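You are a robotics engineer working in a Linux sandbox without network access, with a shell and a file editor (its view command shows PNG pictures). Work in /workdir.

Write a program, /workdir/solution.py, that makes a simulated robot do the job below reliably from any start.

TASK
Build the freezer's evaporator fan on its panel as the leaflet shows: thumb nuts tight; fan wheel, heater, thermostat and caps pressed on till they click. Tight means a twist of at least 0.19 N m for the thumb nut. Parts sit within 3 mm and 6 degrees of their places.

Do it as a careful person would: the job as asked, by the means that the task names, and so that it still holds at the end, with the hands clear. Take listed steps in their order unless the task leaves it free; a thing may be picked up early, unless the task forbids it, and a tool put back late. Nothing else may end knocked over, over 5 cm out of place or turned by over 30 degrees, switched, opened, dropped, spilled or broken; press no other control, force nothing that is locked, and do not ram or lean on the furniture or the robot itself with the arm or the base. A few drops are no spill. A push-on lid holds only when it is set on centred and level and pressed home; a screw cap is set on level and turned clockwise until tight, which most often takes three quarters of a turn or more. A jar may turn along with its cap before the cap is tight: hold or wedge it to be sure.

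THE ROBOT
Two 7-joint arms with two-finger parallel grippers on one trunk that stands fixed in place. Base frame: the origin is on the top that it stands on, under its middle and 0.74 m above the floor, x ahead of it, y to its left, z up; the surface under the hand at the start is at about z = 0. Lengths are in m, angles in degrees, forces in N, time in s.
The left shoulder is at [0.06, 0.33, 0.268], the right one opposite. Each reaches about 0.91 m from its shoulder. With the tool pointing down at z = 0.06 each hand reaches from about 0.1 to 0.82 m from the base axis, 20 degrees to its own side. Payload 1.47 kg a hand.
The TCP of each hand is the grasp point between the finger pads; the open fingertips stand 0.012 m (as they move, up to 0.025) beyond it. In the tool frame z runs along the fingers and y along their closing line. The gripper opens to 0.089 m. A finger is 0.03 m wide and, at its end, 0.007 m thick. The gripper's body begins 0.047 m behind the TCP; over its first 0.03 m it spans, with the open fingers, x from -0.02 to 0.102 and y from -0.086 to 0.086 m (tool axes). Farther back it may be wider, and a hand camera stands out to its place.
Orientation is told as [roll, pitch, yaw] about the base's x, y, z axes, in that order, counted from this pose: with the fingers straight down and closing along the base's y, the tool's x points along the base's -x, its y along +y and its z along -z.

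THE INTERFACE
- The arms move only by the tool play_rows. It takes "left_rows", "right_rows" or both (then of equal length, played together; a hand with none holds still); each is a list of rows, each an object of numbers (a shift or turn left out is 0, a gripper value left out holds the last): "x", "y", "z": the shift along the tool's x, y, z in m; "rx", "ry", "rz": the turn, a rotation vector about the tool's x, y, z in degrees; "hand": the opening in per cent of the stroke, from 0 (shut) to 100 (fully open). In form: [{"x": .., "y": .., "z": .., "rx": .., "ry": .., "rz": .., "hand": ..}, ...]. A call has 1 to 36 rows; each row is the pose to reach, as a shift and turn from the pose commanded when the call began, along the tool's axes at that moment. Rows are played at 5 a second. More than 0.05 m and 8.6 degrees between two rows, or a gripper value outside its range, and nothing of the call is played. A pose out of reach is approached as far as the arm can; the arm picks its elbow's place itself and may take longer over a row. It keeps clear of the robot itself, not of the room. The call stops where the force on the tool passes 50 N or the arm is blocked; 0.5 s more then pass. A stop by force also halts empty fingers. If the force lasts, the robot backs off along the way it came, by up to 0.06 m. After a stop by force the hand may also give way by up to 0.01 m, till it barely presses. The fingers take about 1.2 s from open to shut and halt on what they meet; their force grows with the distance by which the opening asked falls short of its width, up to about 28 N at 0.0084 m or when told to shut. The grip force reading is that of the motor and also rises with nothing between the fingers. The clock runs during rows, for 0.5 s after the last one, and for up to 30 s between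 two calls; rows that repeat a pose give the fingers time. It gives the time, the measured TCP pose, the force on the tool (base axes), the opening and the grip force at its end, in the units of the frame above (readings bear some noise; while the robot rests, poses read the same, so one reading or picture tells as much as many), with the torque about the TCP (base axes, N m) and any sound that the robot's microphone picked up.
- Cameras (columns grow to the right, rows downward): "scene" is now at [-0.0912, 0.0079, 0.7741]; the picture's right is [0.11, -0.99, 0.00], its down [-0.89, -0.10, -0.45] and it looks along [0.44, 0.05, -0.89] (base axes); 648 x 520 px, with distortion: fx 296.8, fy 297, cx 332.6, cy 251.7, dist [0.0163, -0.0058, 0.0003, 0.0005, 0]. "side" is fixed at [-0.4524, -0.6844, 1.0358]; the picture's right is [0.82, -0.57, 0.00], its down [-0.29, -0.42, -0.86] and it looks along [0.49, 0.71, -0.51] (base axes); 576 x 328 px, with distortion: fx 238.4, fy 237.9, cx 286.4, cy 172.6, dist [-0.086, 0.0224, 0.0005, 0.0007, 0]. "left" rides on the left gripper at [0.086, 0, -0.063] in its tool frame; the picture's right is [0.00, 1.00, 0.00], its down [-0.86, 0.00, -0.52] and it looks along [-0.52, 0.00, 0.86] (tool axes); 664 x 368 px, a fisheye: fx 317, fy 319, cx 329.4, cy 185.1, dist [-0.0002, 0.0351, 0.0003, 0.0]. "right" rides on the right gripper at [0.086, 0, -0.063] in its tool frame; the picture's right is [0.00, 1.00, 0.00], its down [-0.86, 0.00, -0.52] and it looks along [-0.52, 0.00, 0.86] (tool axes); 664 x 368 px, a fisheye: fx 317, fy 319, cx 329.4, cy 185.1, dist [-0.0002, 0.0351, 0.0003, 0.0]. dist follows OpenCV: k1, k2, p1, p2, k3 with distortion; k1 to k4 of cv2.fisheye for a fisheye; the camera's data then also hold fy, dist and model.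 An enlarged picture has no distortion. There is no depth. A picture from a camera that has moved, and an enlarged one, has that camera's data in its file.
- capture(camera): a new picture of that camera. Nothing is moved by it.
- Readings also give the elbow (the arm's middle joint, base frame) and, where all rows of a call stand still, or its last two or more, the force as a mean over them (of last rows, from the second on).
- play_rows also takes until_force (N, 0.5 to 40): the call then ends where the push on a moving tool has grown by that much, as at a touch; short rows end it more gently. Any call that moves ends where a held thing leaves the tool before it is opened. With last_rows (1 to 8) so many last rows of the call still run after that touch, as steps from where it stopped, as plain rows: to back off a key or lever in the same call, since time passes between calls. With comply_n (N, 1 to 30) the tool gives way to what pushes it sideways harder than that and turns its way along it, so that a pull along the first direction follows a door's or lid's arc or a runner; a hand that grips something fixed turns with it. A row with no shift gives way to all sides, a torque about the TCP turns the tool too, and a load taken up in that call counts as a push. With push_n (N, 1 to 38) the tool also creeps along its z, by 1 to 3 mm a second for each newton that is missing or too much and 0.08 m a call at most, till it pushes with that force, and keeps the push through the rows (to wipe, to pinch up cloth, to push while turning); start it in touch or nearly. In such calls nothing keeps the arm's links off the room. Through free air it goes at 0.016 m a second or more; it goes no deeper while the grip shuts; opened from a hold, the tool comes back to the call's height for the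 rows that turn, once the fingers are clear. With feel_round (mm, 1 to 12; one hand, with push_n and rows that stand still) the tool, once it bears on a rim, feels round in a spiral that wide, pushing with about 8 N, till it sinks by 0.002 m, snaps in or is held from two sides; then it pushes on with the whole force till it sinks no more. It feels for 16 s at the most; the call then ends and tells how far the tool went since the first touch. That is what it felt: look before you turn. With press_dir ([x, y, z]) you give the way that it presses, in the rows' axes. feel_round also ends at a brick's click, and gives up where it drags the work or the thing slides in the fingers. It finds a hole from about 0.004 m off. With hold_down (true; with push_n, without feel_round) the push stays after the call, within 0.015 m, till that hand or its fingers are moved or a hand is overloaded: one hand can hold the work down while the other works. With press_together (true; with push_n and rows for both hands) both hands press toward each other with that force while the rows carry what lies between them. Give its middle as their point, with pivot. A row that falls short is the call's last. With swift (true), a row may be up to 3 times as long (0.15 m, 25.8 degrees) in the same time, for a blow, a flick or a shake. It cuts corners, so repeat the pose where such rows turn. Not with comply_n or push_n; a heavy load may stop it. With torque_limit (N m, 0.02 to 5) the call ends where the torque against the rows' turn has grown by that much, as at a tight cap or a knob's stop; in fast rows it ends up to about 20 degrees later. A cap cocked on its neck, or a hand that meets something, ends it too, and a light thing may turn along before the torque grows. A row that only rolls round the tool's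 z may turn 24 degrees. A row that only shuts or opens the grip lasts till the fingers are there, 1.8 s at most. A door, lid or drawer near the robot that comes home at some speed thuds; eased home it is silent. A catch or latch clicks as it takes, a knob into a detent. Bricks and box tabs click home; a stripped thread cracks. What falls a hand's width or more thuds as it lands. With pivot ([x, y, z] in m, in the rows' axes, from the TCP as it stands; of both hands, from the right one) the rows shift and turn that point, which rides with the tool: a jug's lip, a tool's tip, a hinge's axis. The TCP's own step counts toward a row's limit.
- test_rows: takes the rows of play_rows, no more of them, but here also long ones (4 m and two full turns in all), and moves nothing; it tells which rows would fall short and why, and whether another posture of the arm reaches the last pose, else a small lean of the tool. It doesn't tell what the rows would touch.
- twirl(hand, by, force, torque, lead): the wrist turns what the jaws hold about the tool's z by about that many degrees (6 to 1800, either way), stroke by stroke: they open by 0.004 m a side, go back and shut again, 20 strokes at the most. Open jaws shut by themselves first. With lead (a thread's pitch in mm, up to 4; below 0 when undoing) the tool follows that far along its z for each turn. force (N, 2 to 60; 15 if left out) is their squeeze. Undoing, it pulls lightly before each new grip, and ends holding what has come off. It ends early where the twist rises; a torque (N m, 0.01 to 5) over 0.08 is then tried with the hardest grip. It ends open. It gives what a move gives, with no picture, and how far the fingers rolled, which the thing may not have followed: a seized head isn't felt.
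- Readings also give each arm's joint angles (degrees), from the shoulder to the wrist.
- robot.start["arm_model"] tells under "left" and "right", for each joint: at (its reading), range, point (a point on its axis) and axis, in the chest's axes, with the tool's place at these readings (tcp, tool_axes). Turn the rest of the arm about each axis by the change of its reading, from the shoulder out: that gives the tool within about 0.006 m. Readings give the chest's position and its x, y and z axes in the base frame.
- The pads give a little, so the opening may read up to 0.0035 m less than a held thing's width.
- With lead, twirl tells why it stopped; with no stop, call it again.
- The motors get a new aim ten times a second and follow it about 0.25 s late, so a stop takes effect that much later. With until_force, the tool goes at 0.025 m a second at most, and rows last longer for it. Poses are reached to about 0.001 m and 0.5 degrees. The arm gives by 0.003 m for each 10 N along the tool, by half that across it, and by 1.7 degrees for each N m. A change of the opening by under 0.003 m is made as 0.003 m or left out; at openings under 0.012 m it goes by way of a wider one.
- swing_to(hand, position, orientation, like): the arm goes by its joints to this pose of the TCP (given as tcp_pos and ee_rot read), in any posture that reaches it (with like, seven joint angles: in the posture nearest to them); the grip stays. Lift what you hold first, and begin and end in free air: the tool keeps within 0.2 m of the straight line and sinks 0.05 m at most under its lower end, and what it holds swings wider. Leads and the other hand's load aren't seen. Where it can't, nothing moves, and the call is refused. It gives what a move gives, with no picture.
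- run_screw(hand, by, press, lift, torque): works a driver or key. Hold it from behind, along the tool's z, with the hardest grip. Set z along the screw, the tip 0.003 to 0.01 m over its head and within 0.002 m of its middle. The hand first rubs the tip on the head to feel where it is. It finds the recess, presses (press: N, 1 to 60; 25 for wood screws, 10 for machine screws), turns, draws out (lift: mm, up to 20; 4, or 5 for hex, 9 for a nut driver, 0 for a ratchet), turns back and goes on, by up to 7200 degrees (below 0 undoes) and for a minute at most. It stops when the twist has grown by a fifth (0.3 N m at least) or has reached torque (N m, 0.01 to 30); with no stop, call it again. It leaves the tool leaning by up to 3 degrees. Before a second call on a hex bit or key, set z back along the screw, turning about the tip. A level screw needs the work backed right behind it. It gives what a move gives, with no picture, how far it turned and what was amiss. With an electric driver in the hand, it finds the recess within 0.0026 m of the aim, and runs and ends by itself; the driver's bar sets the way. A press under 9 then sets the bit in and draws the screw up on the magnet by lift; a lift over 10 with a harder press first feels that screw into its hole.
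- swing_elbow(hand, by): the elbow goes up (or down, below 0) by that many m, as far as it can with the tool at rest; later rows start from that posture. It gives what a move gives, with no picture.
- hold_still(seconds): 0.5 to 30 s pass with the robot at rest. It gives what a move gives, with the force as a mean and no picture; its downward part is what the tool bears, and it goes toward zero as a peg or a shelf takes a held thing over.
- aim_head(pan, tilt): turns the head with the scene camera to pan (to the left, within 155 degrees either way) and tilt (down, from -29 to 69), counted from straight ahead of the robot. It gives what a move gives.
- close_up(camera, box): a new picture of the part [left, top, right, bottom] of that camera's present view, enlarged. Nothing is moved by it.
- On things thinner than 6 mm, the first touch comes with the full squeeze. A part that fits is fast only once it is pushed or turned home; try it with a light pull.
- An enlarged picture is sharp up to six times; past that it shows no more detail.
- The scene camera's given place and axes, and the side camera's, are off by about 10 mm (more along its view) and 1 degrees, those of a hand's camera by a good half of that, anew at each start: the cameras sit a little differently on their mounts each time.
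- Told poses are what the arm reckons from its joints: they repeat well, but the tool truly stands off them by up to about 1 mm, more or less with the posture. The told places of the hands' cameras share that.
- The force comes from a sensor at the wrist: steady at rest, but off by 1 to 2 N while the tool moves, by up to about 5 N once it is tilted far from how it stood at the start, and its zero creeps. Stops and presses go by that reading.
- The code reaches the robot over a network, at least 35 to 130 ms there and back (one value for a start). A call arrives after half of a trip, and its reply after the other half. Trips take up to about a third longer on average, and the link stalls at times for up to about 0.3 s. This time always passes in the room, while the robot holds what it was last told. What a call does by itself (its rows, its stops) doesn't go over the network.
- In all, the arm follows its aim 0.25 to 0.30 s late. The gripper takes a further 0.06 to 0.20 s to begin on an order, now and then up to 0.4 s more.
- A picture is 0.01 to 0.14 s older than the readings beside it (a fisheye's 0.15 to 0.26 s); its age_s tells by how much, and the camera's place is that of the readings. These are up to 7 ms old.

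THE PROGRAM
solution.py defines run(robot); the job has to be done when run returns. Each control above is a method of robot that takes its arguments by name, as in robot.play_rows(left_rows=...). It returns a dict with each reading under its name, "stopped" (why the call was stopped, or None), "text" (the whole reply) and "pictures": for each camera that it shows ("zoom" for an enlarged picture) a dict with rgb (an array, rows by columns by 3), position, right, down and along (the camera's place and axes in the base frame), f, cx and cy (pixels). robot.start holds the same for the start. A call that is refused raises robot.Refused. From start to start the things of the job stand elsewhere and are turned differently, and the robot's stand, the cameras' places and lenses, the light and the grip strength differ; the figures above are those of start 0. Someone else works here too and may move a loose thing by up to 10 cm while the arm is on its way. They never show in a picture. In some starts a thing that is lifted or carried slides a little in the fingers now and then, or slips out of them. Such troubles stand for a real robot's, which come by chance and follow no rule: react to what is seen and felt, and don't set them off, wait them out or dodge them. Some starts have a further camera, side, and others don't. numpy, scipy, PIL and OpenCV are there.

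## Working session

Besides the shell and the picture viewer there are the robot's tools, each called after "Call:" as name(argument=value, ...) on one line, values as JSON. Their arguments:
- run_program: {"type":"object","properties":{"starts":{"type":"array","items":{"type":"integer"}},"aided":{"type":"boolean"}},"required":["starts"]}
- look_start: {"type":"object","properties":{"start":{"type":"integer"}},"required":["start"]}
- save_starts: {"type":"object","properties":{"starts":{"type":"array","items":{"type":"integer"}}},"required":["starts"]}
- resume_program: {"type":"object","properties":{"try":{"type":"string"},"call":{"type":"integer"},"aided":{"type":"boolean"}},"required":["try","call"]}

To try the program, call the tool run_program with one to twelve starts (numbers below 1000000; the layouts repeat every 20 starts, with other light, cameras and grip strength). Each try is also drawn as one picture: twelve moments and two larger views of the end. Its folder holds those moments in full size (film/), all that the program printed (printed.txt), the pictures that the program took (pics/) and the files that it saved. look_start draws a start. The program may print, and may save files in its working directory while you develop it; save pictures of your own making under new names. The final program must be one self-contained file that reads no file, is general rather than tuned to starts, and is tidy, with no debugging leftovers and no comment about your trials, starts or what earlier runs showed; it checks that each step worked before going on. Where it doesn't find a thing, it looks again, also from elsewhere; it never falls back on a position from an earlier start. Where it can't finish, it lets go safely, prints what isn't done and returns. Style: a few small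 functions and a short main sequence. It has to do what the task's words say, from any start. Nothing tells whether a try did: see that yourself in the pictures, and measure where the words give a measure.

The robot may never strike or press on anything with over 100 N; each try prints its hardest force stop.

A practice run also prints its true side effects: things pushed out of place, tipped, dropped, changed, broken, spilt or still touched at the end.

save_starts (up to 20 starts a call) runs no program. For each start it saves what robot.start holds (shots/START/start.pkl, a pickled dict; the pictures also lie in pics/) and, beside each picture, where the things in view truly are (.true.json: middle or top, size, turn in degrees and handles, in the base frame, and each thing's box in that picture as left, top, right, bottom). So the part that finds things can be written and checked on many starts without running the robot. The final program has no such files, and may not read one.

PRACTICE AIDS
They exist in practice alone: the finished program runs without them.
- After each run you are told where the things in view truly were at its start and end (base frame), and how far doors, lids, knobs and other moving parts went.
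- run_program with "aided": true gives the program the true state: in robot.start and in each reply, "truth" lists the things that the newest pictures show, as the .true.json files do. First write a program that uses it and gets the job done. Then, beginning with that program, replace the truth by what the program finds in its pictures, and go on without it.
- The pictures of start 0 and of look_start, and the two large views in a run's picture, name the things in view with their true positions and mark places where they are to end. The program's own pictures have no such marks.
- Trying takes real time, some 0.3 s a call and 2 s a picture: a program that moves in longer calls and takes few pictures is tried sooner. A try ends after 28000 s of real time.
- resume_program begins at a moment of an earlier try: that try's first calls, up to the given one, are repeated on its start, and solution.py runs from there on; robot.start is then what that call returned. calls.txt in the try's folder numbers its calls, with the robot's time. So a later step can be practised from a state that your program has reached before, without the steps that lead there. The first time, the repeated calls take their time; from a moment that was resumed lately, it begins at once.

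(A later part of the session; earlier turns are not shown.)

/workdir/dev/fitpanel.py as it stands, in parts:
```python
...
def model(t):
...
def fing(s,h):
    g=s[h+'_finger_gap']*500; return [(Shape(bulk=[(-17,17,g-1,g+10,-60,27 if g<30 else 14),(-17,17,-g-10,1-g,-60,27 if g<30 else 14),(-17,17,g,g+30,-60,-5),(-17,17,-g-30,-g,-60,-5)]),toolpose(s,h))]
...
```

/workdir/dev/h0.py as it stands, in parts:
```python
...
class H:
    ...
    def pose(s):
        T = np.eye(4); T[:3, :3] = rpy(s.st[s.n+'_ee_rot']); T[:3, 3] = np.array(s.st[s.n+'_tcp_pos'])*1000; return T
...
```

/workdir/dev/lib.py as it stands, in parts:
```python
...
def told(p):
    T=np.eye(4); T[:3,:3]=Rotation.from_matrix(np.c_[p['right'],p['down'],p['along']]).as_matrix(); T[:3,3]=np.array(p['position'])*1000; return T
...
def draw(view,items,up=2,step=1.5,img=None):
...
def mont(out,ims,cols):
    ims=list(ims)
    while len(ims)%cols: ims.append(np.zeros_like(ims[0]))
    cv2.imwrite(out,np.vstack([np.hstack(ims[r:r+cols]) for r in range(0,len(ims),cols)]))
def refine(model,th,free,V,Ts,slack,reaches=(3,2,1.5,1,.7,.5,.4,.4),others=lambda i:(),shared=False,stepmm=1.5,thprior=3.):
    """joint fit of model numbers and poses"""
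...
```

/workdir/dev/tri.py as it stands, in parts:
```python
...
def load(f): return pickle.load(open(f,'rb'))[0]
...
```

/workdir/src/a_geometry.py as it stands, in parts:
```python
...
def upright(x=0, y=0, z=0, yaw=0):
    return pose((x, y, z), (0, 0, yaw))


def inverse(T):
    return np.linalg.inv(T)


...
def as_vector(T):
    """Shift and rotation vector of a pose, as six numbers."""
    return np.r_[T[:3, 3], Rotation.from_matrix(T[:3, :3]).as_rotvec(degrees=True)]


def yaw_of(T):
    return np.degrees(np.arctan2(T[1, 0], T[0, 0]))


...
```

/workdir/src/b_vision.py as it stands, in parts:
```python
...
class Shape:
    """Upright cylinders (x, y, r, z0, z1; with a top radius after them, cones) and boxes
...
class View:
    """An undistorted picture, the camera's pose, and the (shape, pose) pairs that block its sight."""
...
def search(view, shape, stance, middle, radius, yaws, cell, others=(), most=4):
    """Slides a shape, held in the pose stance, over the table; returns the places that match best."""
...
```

View /workdir/viz/a.png

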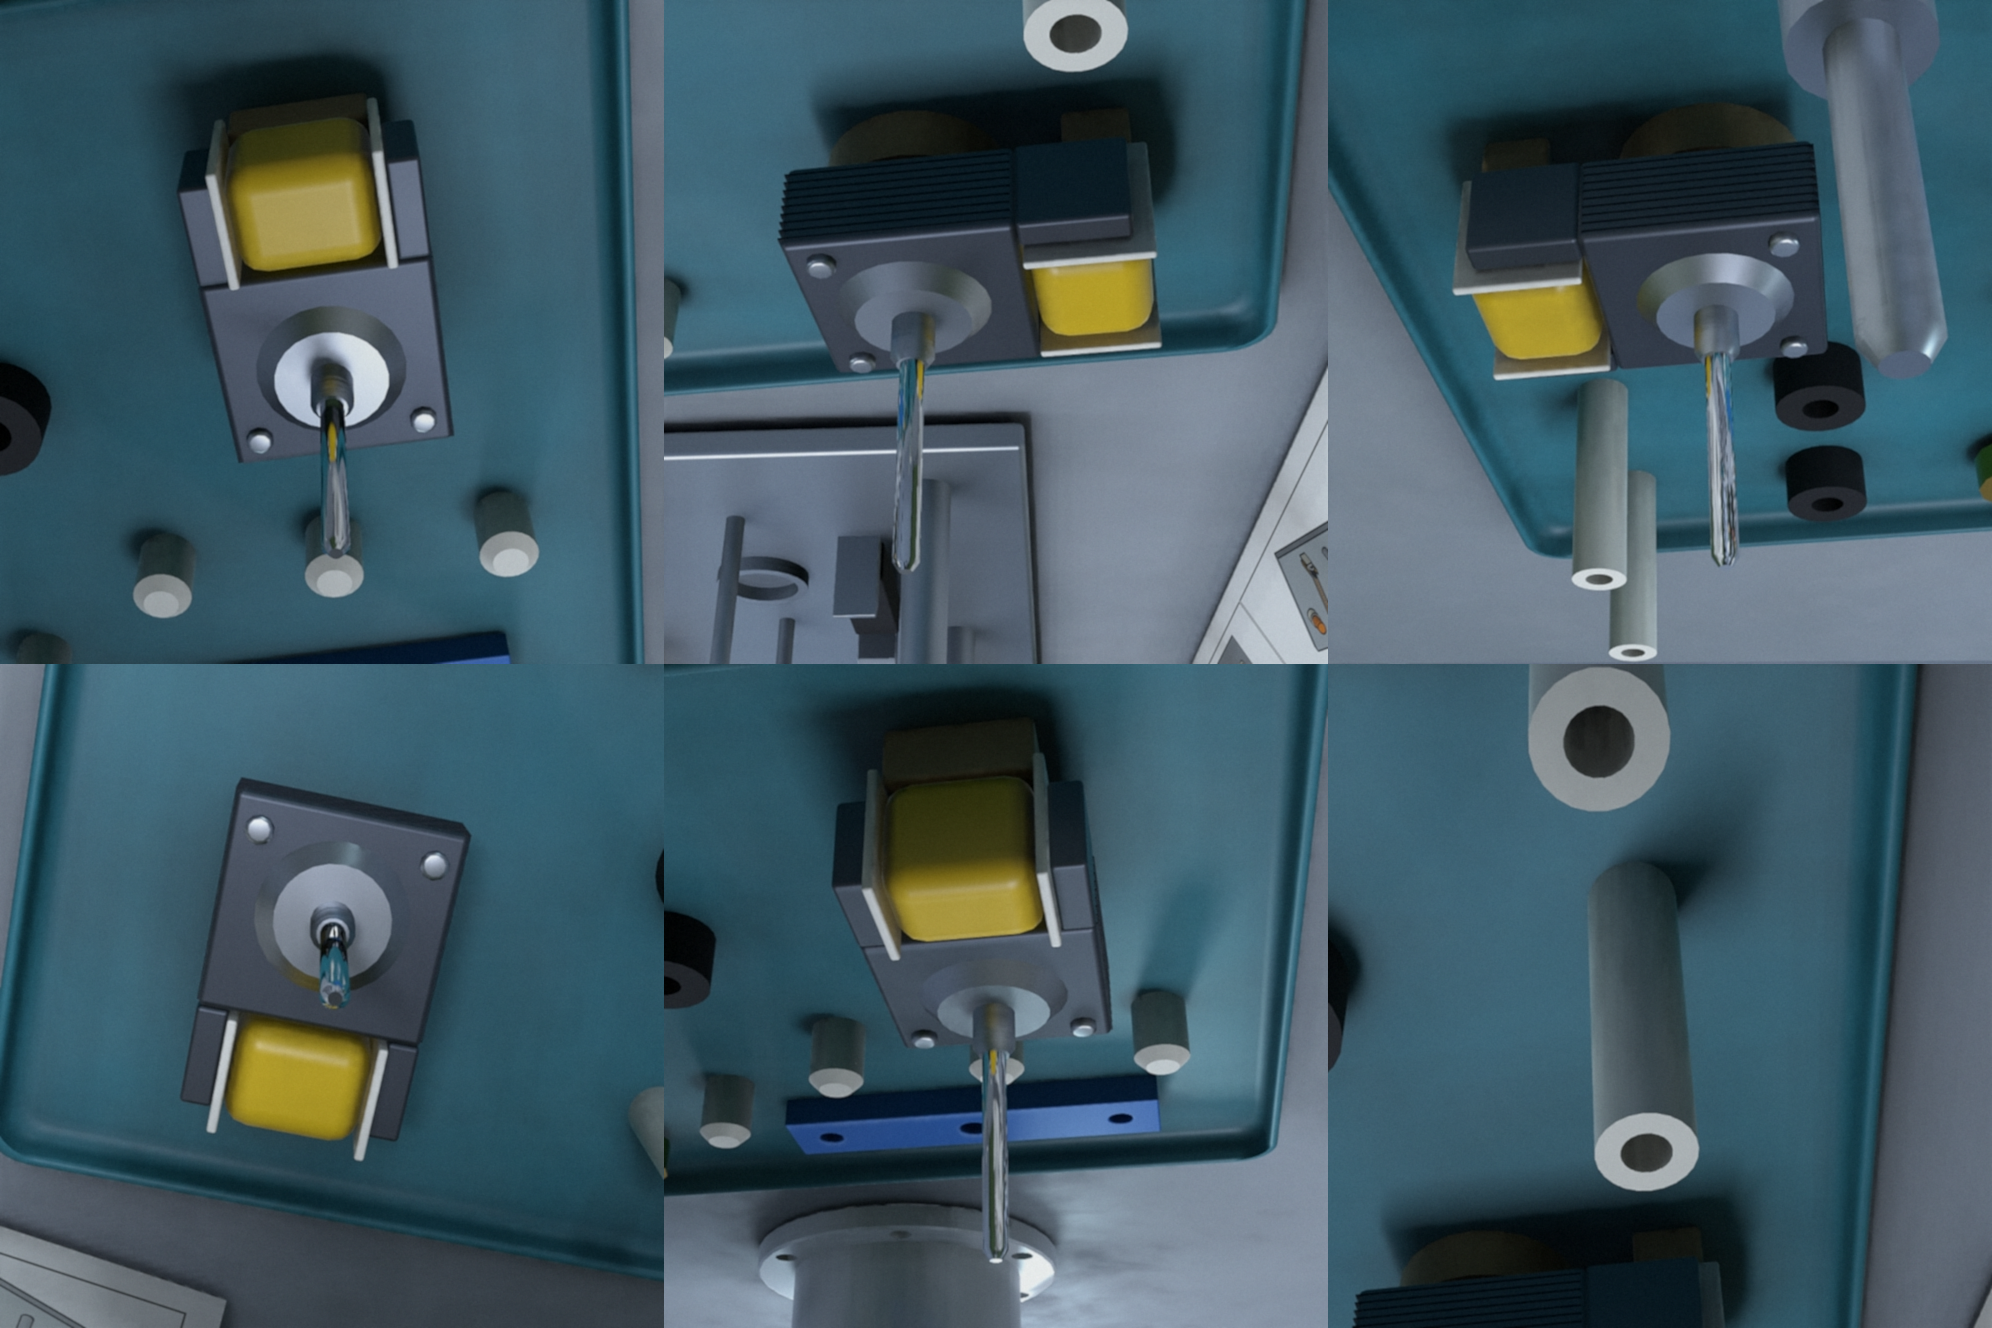

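View /workdir/viz/b.png

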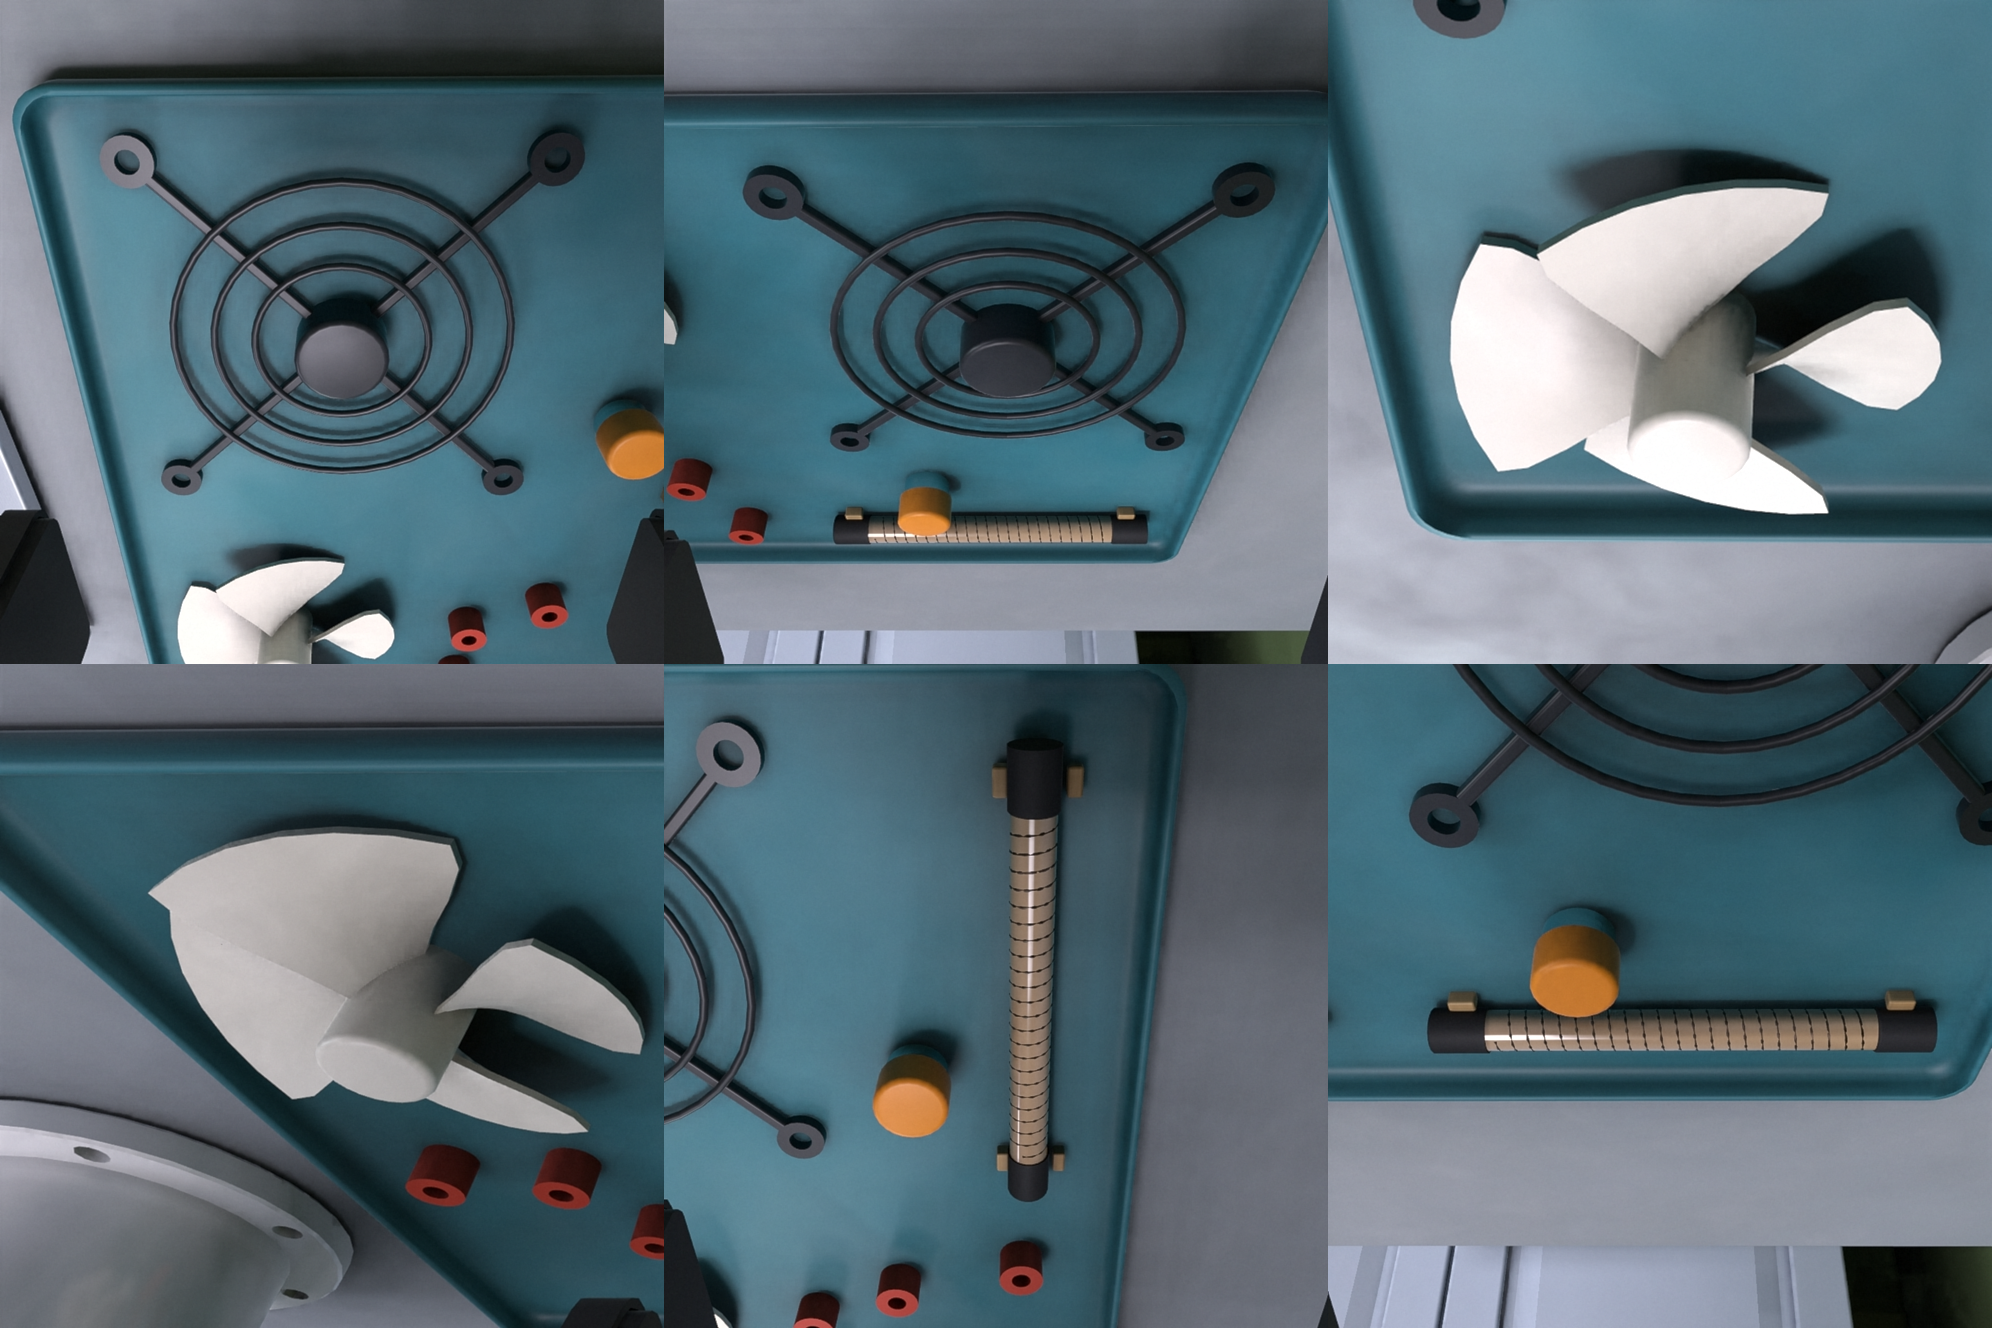

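View /workdir/viz/leaf0.png

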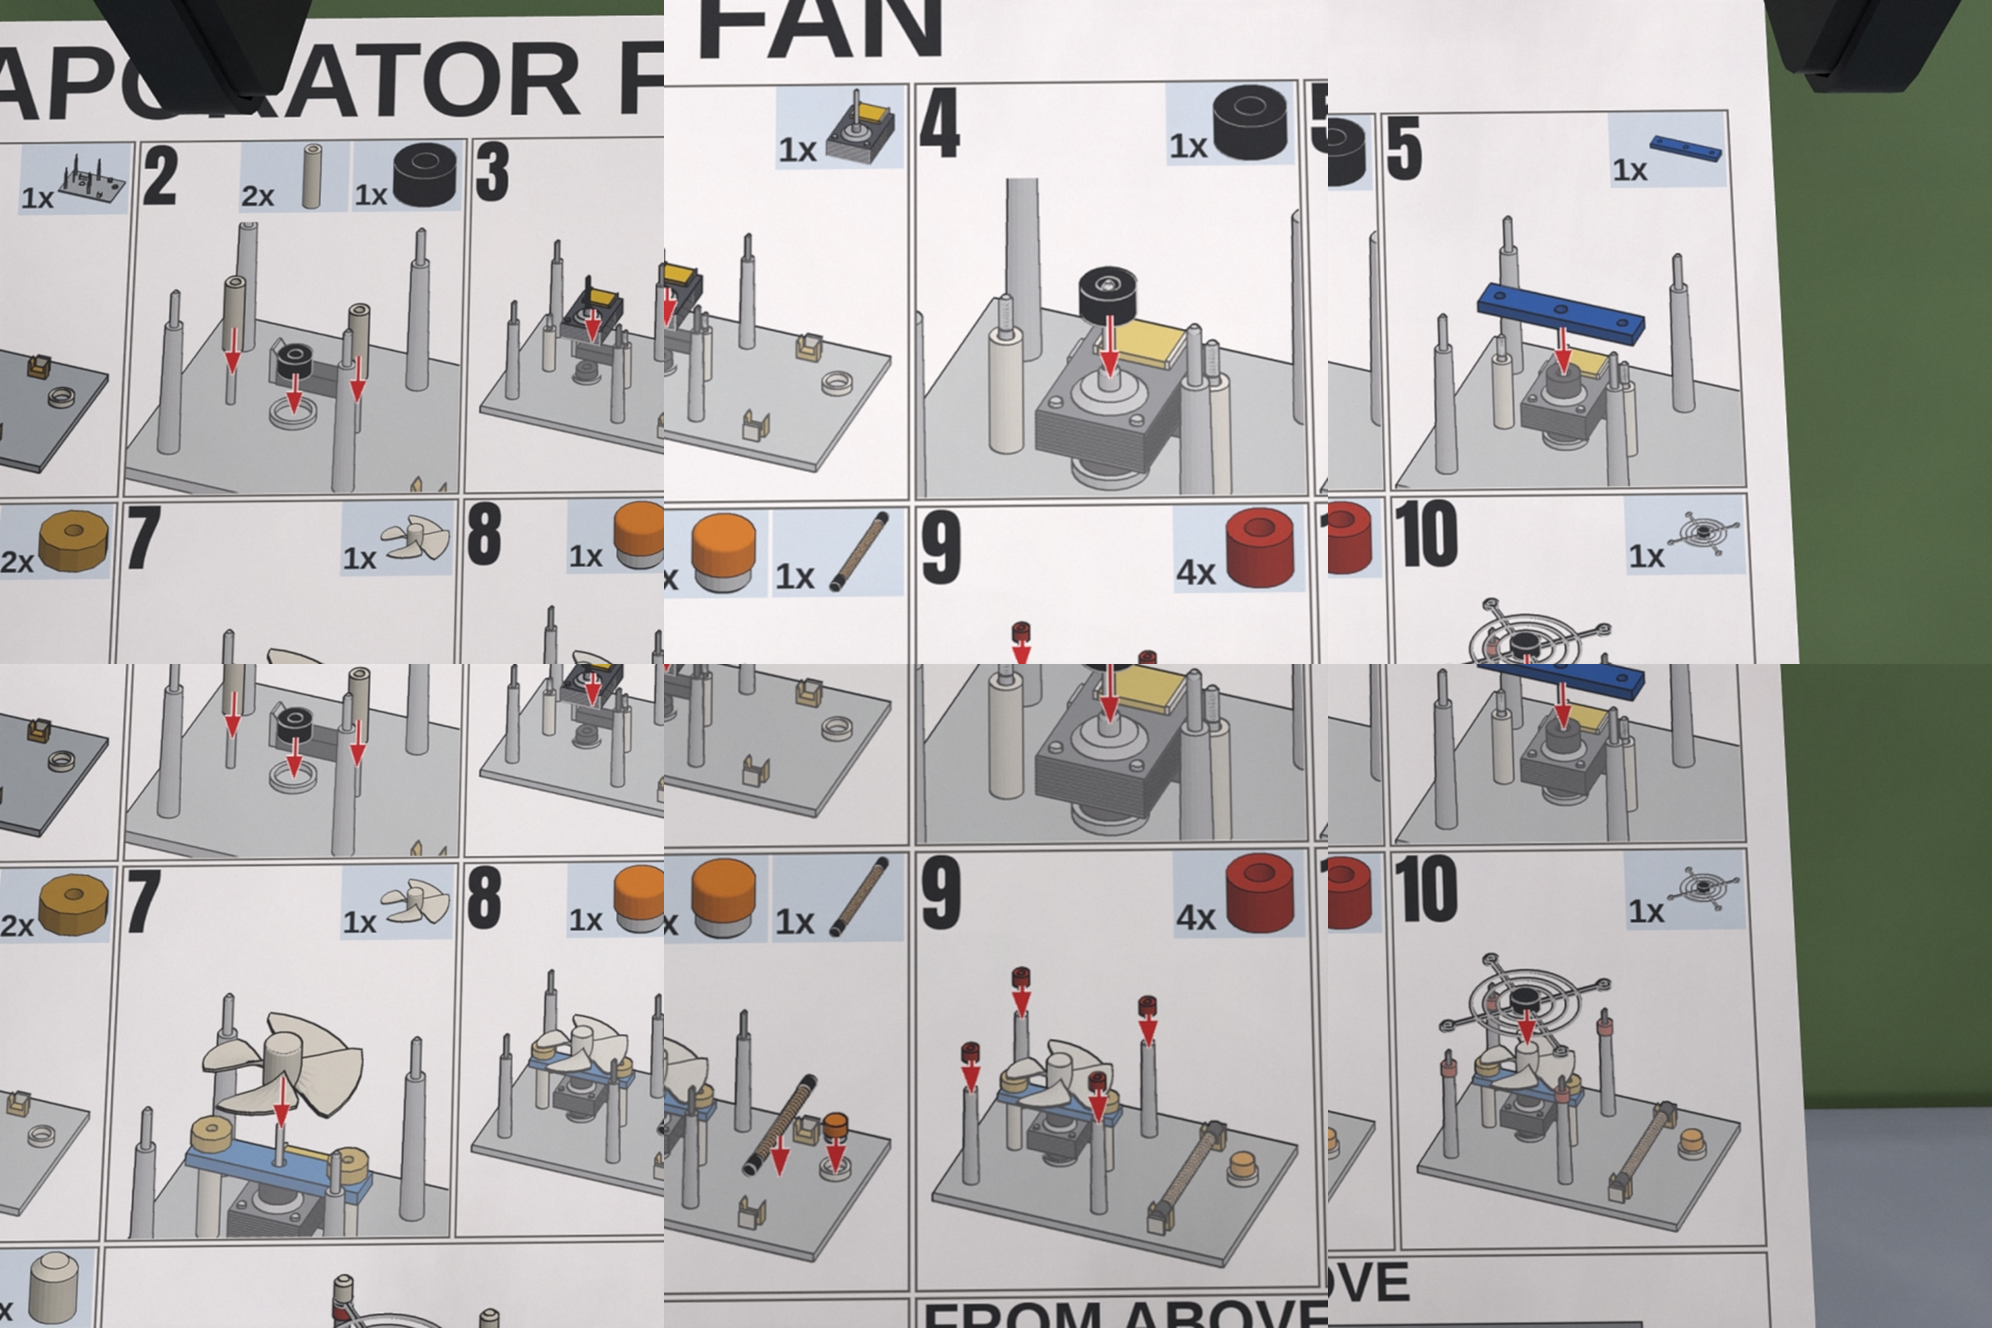

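```bash
cd /workdir; cat > dev/fitmotor.py <<'E'
exec(open('/workdir/dev/fitpanel.py').read().split("if __name__")[0])
mt=dict(w=24,y0=-24,y1=24,z0=13,z1=33,cr0=15,cr1=11,cz=38,br=4.3,bz=48,sr=2.5,sz=89,tr=1.3,tz=91,ax0=17,ax1=23,ay1=44,az1=33,az0=13,fx0=15,fx1=17,fy0=24.5,fy1=48,fz0=9,fz1=37,rx=18,ry=-18,rr=2.5,rz=34.5)
def motor(t):
    g=type('g',(),t)
    return Shape(cylinders=[(0,0,g.cr0,g.z1,g.cz,g.cr1),(0,0,g.br,g.cz,g.bz),(0,0,g.sr,g.bz,g.sz)],
      boxes=[(-g.w,g.w,g.y0,g.y1,g.z0,g.z1),(g.ax0,g.ax1,g.y1,g.ay1,g.az0,g.az1),(-g.ax1,-g.ax0,g.y1,g.ay1,g.az0,g.az1),(g.fx0,g.fx1,g.fy0,g.fy1,g.fz0,g.fz1),(-g.fx1,-g.fx0,g.fy0,g.fy1,g.fz0,g.fz1)],
      circles=[(0,0,g.tr,g.tz)],bulk=[(-15,15,26,46,11,35)])
if __name__=='__main__':
    D=[pickle.load(open(f'runs/006_start3/motor{k}.pkl','rb')) for k in range(5)]
    V=[View(p,told(p),fing(s,'left')) for p,s in D]
    T0=upright(367,298,7,-81)@pose((0,-12,0))
    Ts=[]
    for v in V:
        c=search(v,motor(mt),upright(0,0,7),T0[:2,3],12,[-83,-81,-79],1.0)
        f=fit([v],motor(mt),c[0],[3,3,3,.5,.5,2],2); Ts.append(f.pose); print(as_vector(f.pose),f.share)
    free=[k for k in mt if k not in('w','tz','rx','ry','rr','rz')]
    mt,Ts=refine(motor,mt,free,V,Ts,[3,3,3,.5,.5,2],reaches=(3,3,2,2,1.5,1.5,1,1,.7,.5,.4,.3,.3),stepmm=.7)
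    for T in Ts: print(as_vector(T))
    mont('viz/a.png',[draw(v,[(motor(mt),T)],1,step=.7) for v,T in zip(V,Ts)],3)
    pickle.dump((mt,Ts),open('dev/motor.pkl','wb'))
E
python3 dev/fitmotor.py
```

```text
[359.68 298.95   7.92   1.3    0.26 -81.74] 0.6228915662650603
[351.68 304.61   9.82  -0.79  -0.32 -83.38] 0.4641638225255973
[358.28 292.62   6.29   0.24  -0.5  -82.  ] 0.41278295605858856
[355.04 292.01   8.73   0.52  -1.39 -81.74] 0.6033057851239669
[359.42 299.13   7.14   0.24   0.94 -82.01] 0.5642946317103621
y0=-21.98(0.04), y1=24.41(0.04), z0=13.85(0.11), z1=32.82(0.09), cr0=15.88(0.02), cr1=12.01(0.02), cz=37.09(0.09), br=4.45(0.02), bz=47.11(0.12), sr=2.42(0.01), sz=89.46(0.11), tr=1.14(0.06), ax0=17.07(0.03), ax1=23.86(0.02), ay1=45.72(0.05), az1=32.59(0.09), az0=13.33(0.11), fx0=14.99(0.02), fx1=17.04(0.02), fy0=24.42(0.05), fy1=49.89(0.05), fz0=9.20(0.15), fz1=36.73(0.09)
hits [0.77 0.75 0.76 0.8  0.73]
[357.58 298.81   7.08   1.34   0.13 -81.93]
[351.06 299.5    5.84   0.5    0.94 -82.03]
[358.17 291.22   7.41   0.05  -0.72 -82.17]
[352.82 291.71   9.49  -0.5   -0.35 -81.65]
[357.74 298.92   6.03   0.89  -0.13 -82.1 ]
```

View /workdir/viz/a.png

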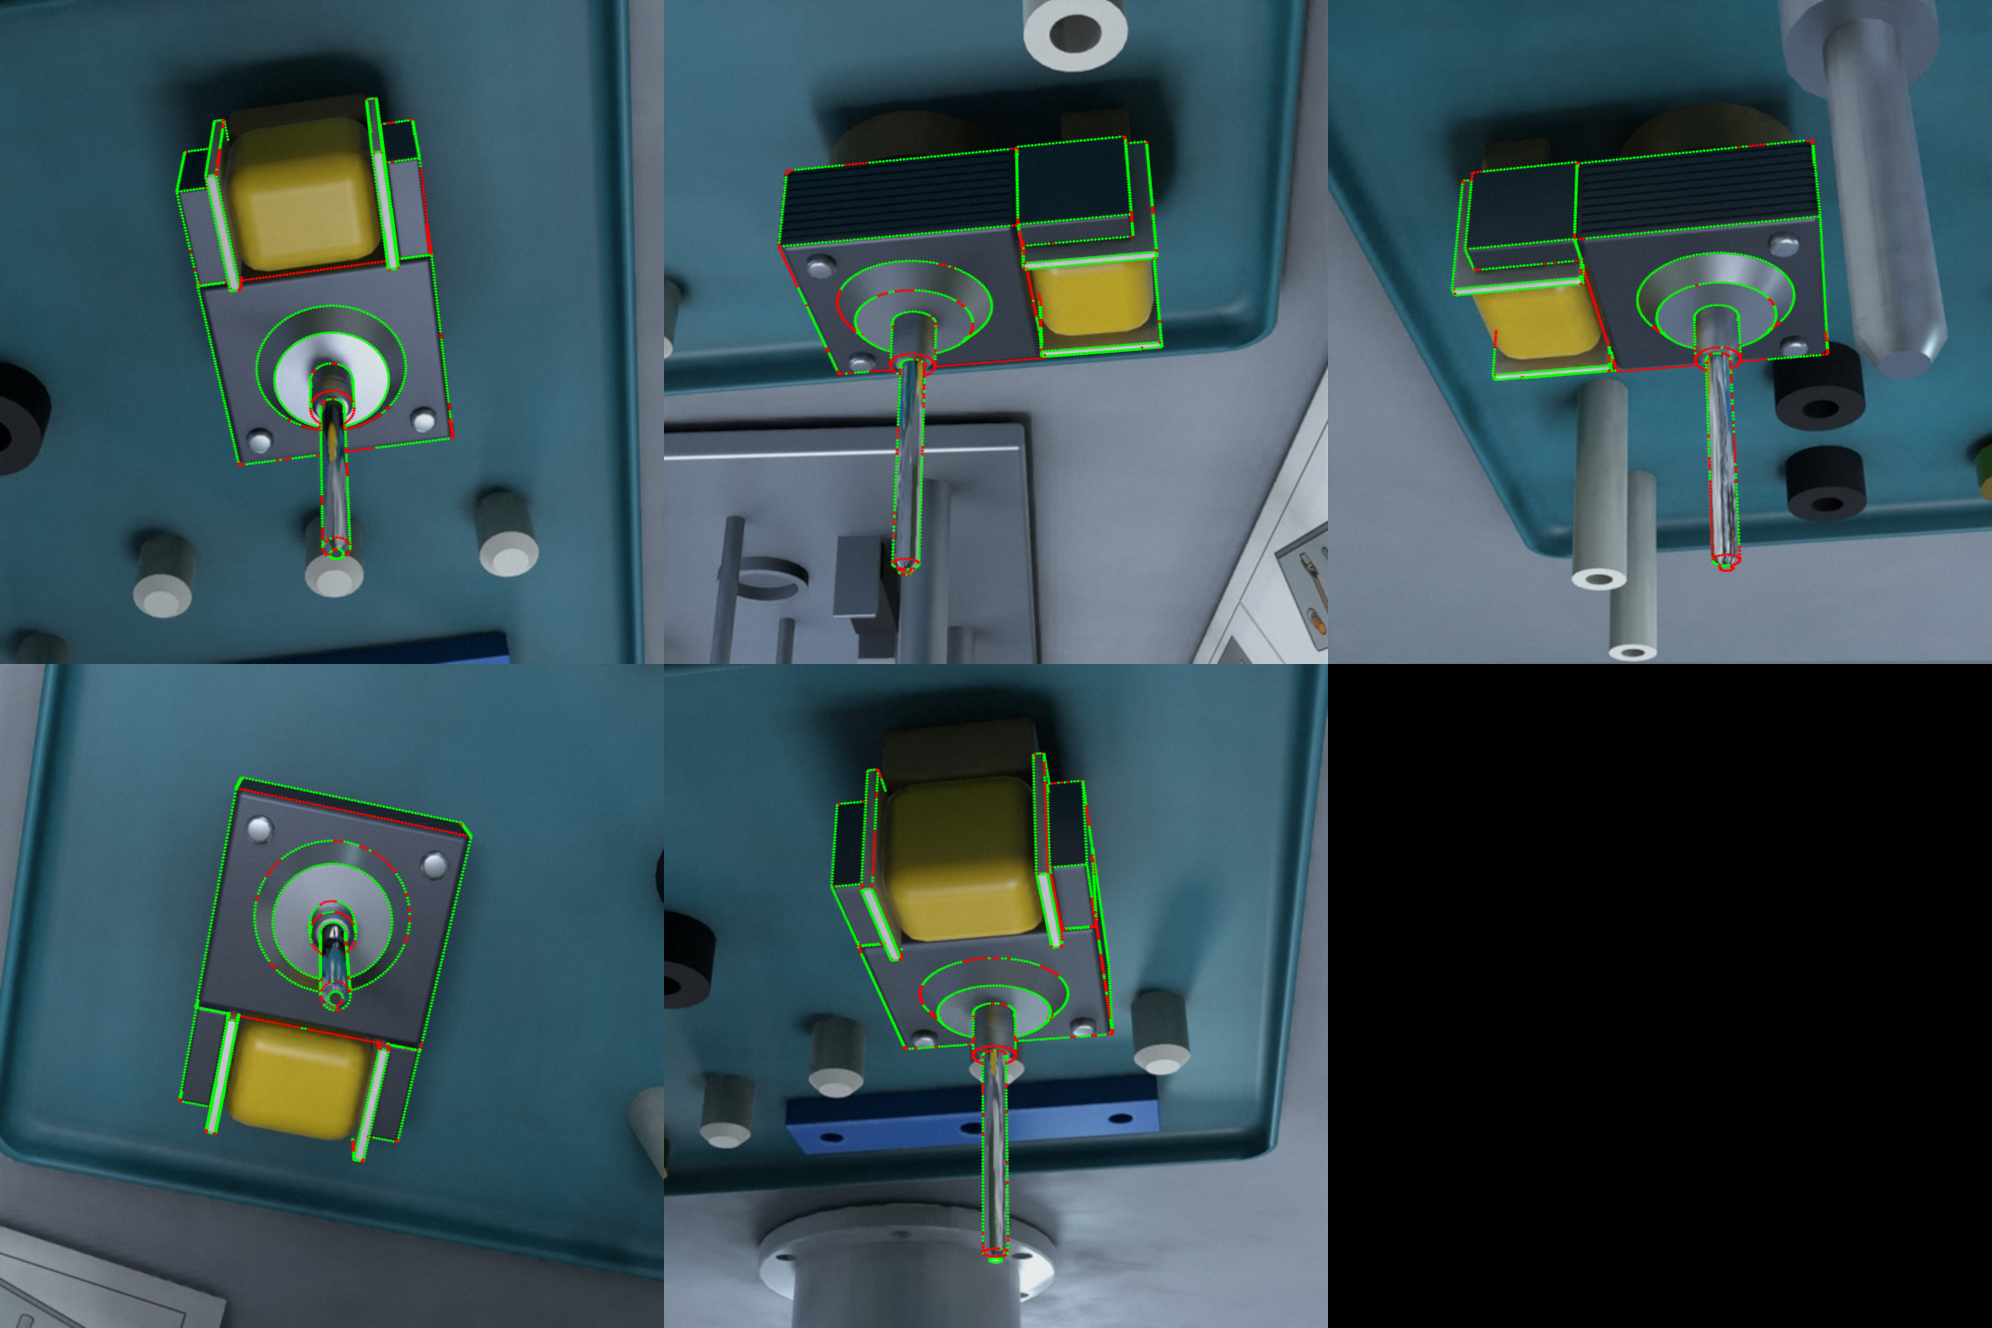

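```bash
cd /workdir; cat > dev/fitparts.py <<'E'
exec(open('/workdir/dev/fitmotor.py').read().split("if __name__")[0].replace("exec(open('/workdir/dev/fitpanel.py').read().split(\"","#"))
E
cat > dev/fitparts.py <<'E'
exec(open('/workdir/dev/fitpanel.py').read().split("if __name__")[0])
mt,Ts=pickle.load(open('dev/motor.pkl','rb'))
D=[pickle.load(open(f'runs/006_start3/motor{k}.pkl','rb')) for k in range(5)]
def res(v):
    X=pose(v[:3],v[3:6]); P=upright(v[6],v[7],7,v[8])
    return np.concatenate([as_vector(inverse(P@pose((0,0,33)))@told(p)@X@inverse(told(p))@T@pose((0,0,33)))/[.4,.4,.6,.6,.6,.2] for (p,s),T in zip(D,Ts)]+[v[:6]/[5,5,5,.6,.6,.6]])
r=least_squares(res,np.r_[np.zeros(6),Ts[0][:2,3],yaw_of(Ts[0])]); print(r.x); XL=pose(r.x[:3],r.x[3:6]); print(res(r.x)[:30].reshape(-1,6)*[.4,.4,.6,.6,.6,.2])
XR=pickle.load(open('dev/th2.pkl','rb'))[1]
def views(names,h):
    out=[]
    for n in names:
        p,s=pickle.load(open(f'runs/006_start3/{n}.pkl','rb')); out.append(View(p,told(p)@(XL if h=='left' else XR),fing(s,h)))
    return out
def G(t): return type('g',(),t)
ims=[]
def job(name,model,t,fixed,V,T0,yaws=(0,),rad=6):
    Ts=[];VV=[]
    for v in V:
        c=search(v,model(t),upright(0,0,T0[2,3]),T0[:2,3],rad,yaws,.5)
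        if not c: continue
        f=fit([v],model(t),c[0],[2,2,.3,.05,.05,2],1.5)
        if f.share>.35: Ts.append(f.pose); VV.append(v)
    print(name,len(VV)); t,Ts=refine(model,t,[k for k in t if k not in fixed],VV,Ts,[2,2,.3,.05,.05,2],reaches=(2,2,1.5,1.5,1,1,.7,.5,.4,.3,.3),stepmm=.5)
    print(np.array([as_vector(T) for T in Ts]))
    ims.extend(draw(v,[(model(t),T)],1,step=.5) for v,T in list(zip(VV,Ts))[:2])
def tube(t): g=G(t); return Shape(cylinders=[(0,0,g.r,0,g.h)],circles=[(0,0,g.b,g.h)])
def cap(t): g=G(t); return Shape(cylinders=[(0,0,g.r,0,g.h),(0,0,g.r0,g.h,g.h1,g.r1)])
def strap(t): g=G(t); return Shape(boxes=[(-g.l,g.l,-g.w,g.w,0,g.h)],circles=[(0,0,g.b0,g.h),(g.s,0,g.b,g.h),(-g.s,0,g.b,g.h)])
def therm(t): g=G(t); return Shape(cylinders=[(0,0,g.r0,0,g.h0),(0,0,g.r,g.h0,g.h)])
def guard(t):
    g=G(t); eyes=[(a*g.e,b*g.e) for a in(-1,1) for b in(-1,1)]
    return Shape(cylinders=[(0,0,g.hr,0,g.h)]+[(*e,g.er,0,g.eh) for e in eyes],circles=[(*e,g.eb,g.eh) for e in eyes]+[(0,0,r+s*g.w,g.wz) for r in(g.r1,g.r2,g.r3) for s in(-1,1)])
if __name__=='__main__':
    job('spacer',tube,dict(r=7,h=56,b=3.6),[],views([f'spacer{k}' for k in range(5)],'left'),upright(379,390,4))
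    job('bush',tube,dict(r=12,h=14,b=4.8),[],views([f'bush{k}' for k in range(5)],'left'),upright(321,377,4))
    job('nut',tube,dict(r=12.8,h=14,b=3.2),[],views([f'nut{k}' for k in range(5)],'left'),upright(255,422,4))
    job('cap',cap,dict(r=7.5,h=16,r0=7.4,h1=19,r1=4),['r0'],views([f'bush{k}' for k in range(5)],'left'),upright(271,339,4))
    job('strap',strap,dict(l=58,w=12,h=9,b0=4,b=3.6,s=46),[],views([f'strap{k}' for k in range(5)],'left'),upright(221,301,4),(-83,-82,-81))
    job('grom',tube,dict(r=8,h=12,b=3.5),[],views([f'grom{k}' for k in range(3)],'right'),upright(251,-379,4))
    job('therm',therm,dict(r0=10,h0=8,r=11,h=22),[],views([f'therm{k}' for k in range(3)],'right'),upright(335,-342,4),rad=12)
    job('guard',guard,dict(e=64,hr=14,h=16,er=8,eh=3,eb=3.8,r1=28,r2=40,r3=53,w=1.2,wz=4),[],views([f'guard{k}' for k in range(3)],'right'),upright(376,-240,4),(-1,0,1))
    mont('viz/a.png',[cv2.resize(i,None,fx=.75,fy=.75,interpolation=cv2.INTER_AREA) for i in ims],4)
E
python3 dev/fitparts.py
```

```text
[  0.93  -0.33   2.53  -0.55   0.46   0.2  354.32 295.36 -81.81]
[[ 0.15 -0.38 -0.85  0.23  0.48 -0.06]
 [-0.19  0.03 -0.9   0.12  0.35  0.06]
 [ 0.7   0.43  0.83  0.12  0.13 -0.09]
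 [-0.49  0.18  0.53  0.3   0.06  0.09]
 [-0.17 -0.25 -0.24  0.1   0.13  0.  ]]
spacer 5
r=7.04(0.01), h=55.99(0.05), b=3.47(0.02)
hits [0.99 0.95 0.95 0.99 0.98]
[[380.57 390.19   4.06   0.08   0.02   0.02]
 [380.88 390.31   3.62   0.03   0.11  -0.02]
 [381.51 389.79   5.38  -0.02   0.05  -0.  ]
 [381.42 390.87   4.1    0.02  -0.08   0.02]
 [381.3  390.14   4.69  -0.01   0.04  -0.  ]]
bush 5
r=11.99(0.01), h=13.94(0.03), b=4.85(0.02)
hits [0.99 0.97 0.9  0.96 0.99]
[[321.68 376.94   4.09   0.04   0.03  -0.  ]
 [322.18 376.73   3.16   0.     0.     0.  ]
 [322.74 377.98   4.31   0.04   0.01  -0.  ]
 [322.68 377.35   3.58   0.03  -0.02   0.  ]
 [321.66 377.19   4.24   0.04   0.05   0.  ]]
nut 5
r=12.65(0.01), h=13.53(0.04), b=3.24(0.02)
hits [0.69 0.59 0.78 0.58 0.77]
[[254.86 423.92   3.82   0.01   0.01   0.  ]
 [256.4  422.53   3.06   0.01  -0.01   0.  ]
 [256.6  426.75   3.94   0.04   0.     0.  ]
 [257.31 423.96   3.35  -0.01  -0.03   0.01]
 [254.33 424.27   4.32   0.02   0.03   0.  ]]
cap 5
r=7.50(0.01), h=15.95(0.04), h1=19.06(0.04), r1=4.53(0.02)
hits [0.89 0.95 0.9  0.94 0.85]
[[271.84 339.23   4.6    0.03   0.04  -0.  ]
 [272.37 339.99   3.99  -0.02   0.02  -0.  ]
 [272.71 339.32   4.72   0.04   0.01  -0.  ]
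 [272.61 339.48   4.38   0.03  -0.02  -0.  ]
 [271.77 339.51   4.51   0.01   0.03   0.  ]]
strap 5
l=57.70(0.04), w=11.86(0.01), h=9.83(0.03), b0=4.41(0.03), b=3.63(0.02), s=45.88(0.04)
hits [0.98 0.92 0.91 0.83 0.74]
[[222.67 301.79   4.36  -0.06   0.09 -81.39]
 [222.57 302.88   3.25   0.07   0.13 -81.91]
 [223.81 299.96   5.04   0.16   0.05 -81.71]
 [222.3  302.22   2.46  -0.     0.01 -81.76]
 [222.66 302.08   4.26  -0.05   0.17 -81.43]]
grom 3
r=7.98(0.01), h=11.97(0.03), b=3.48(0.02)
hits [0.99 0.99 1.  ]
[[ 250.9  -378.76    3.54   -0.02   -0.     -0.  ]
 [ 250.99 -379.24    3.61   -0.01    0.01    0.  ]
 [ 250.12 -379.18    3.74   -0.02    0.02    0.  ]]
therm 3
r0=9.95(0.04), h0=7.51(0.07), r=11.42(0.01), h=19.49(0.07)
hits [0.84 0.71 0.82]
[[ 339.09 -344.67    4.07   -0.02    0.02    0.01]
 [ 339.68 -345.65    4.59   -0.01    0.      0.  ]
 [ 338.83 -344.74    3.94   -0.      0.01    0.01]]
guard 3
e=63.51(0.06), hr=14.89(0.03), h=16.43(0.08), er=7.91(0.02), eh=3.89(0.06), eb=3.67(0.02), r1=28.98(0.03), r2=41.37(0.04), r3=55.26(0.05), w=0.75(0.01), wz=4.39(0.06)
hits [0.72 0.58 0.69]
[[ 376.11 -239.74    4.57   -0.03   -0.14    0.05]
 [ 375.61 -238.74    4.47    0.02   -0.05    0.  ]
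 [ 375.02 -240.6     4.66   -0.07    0.04    0.02]]
```

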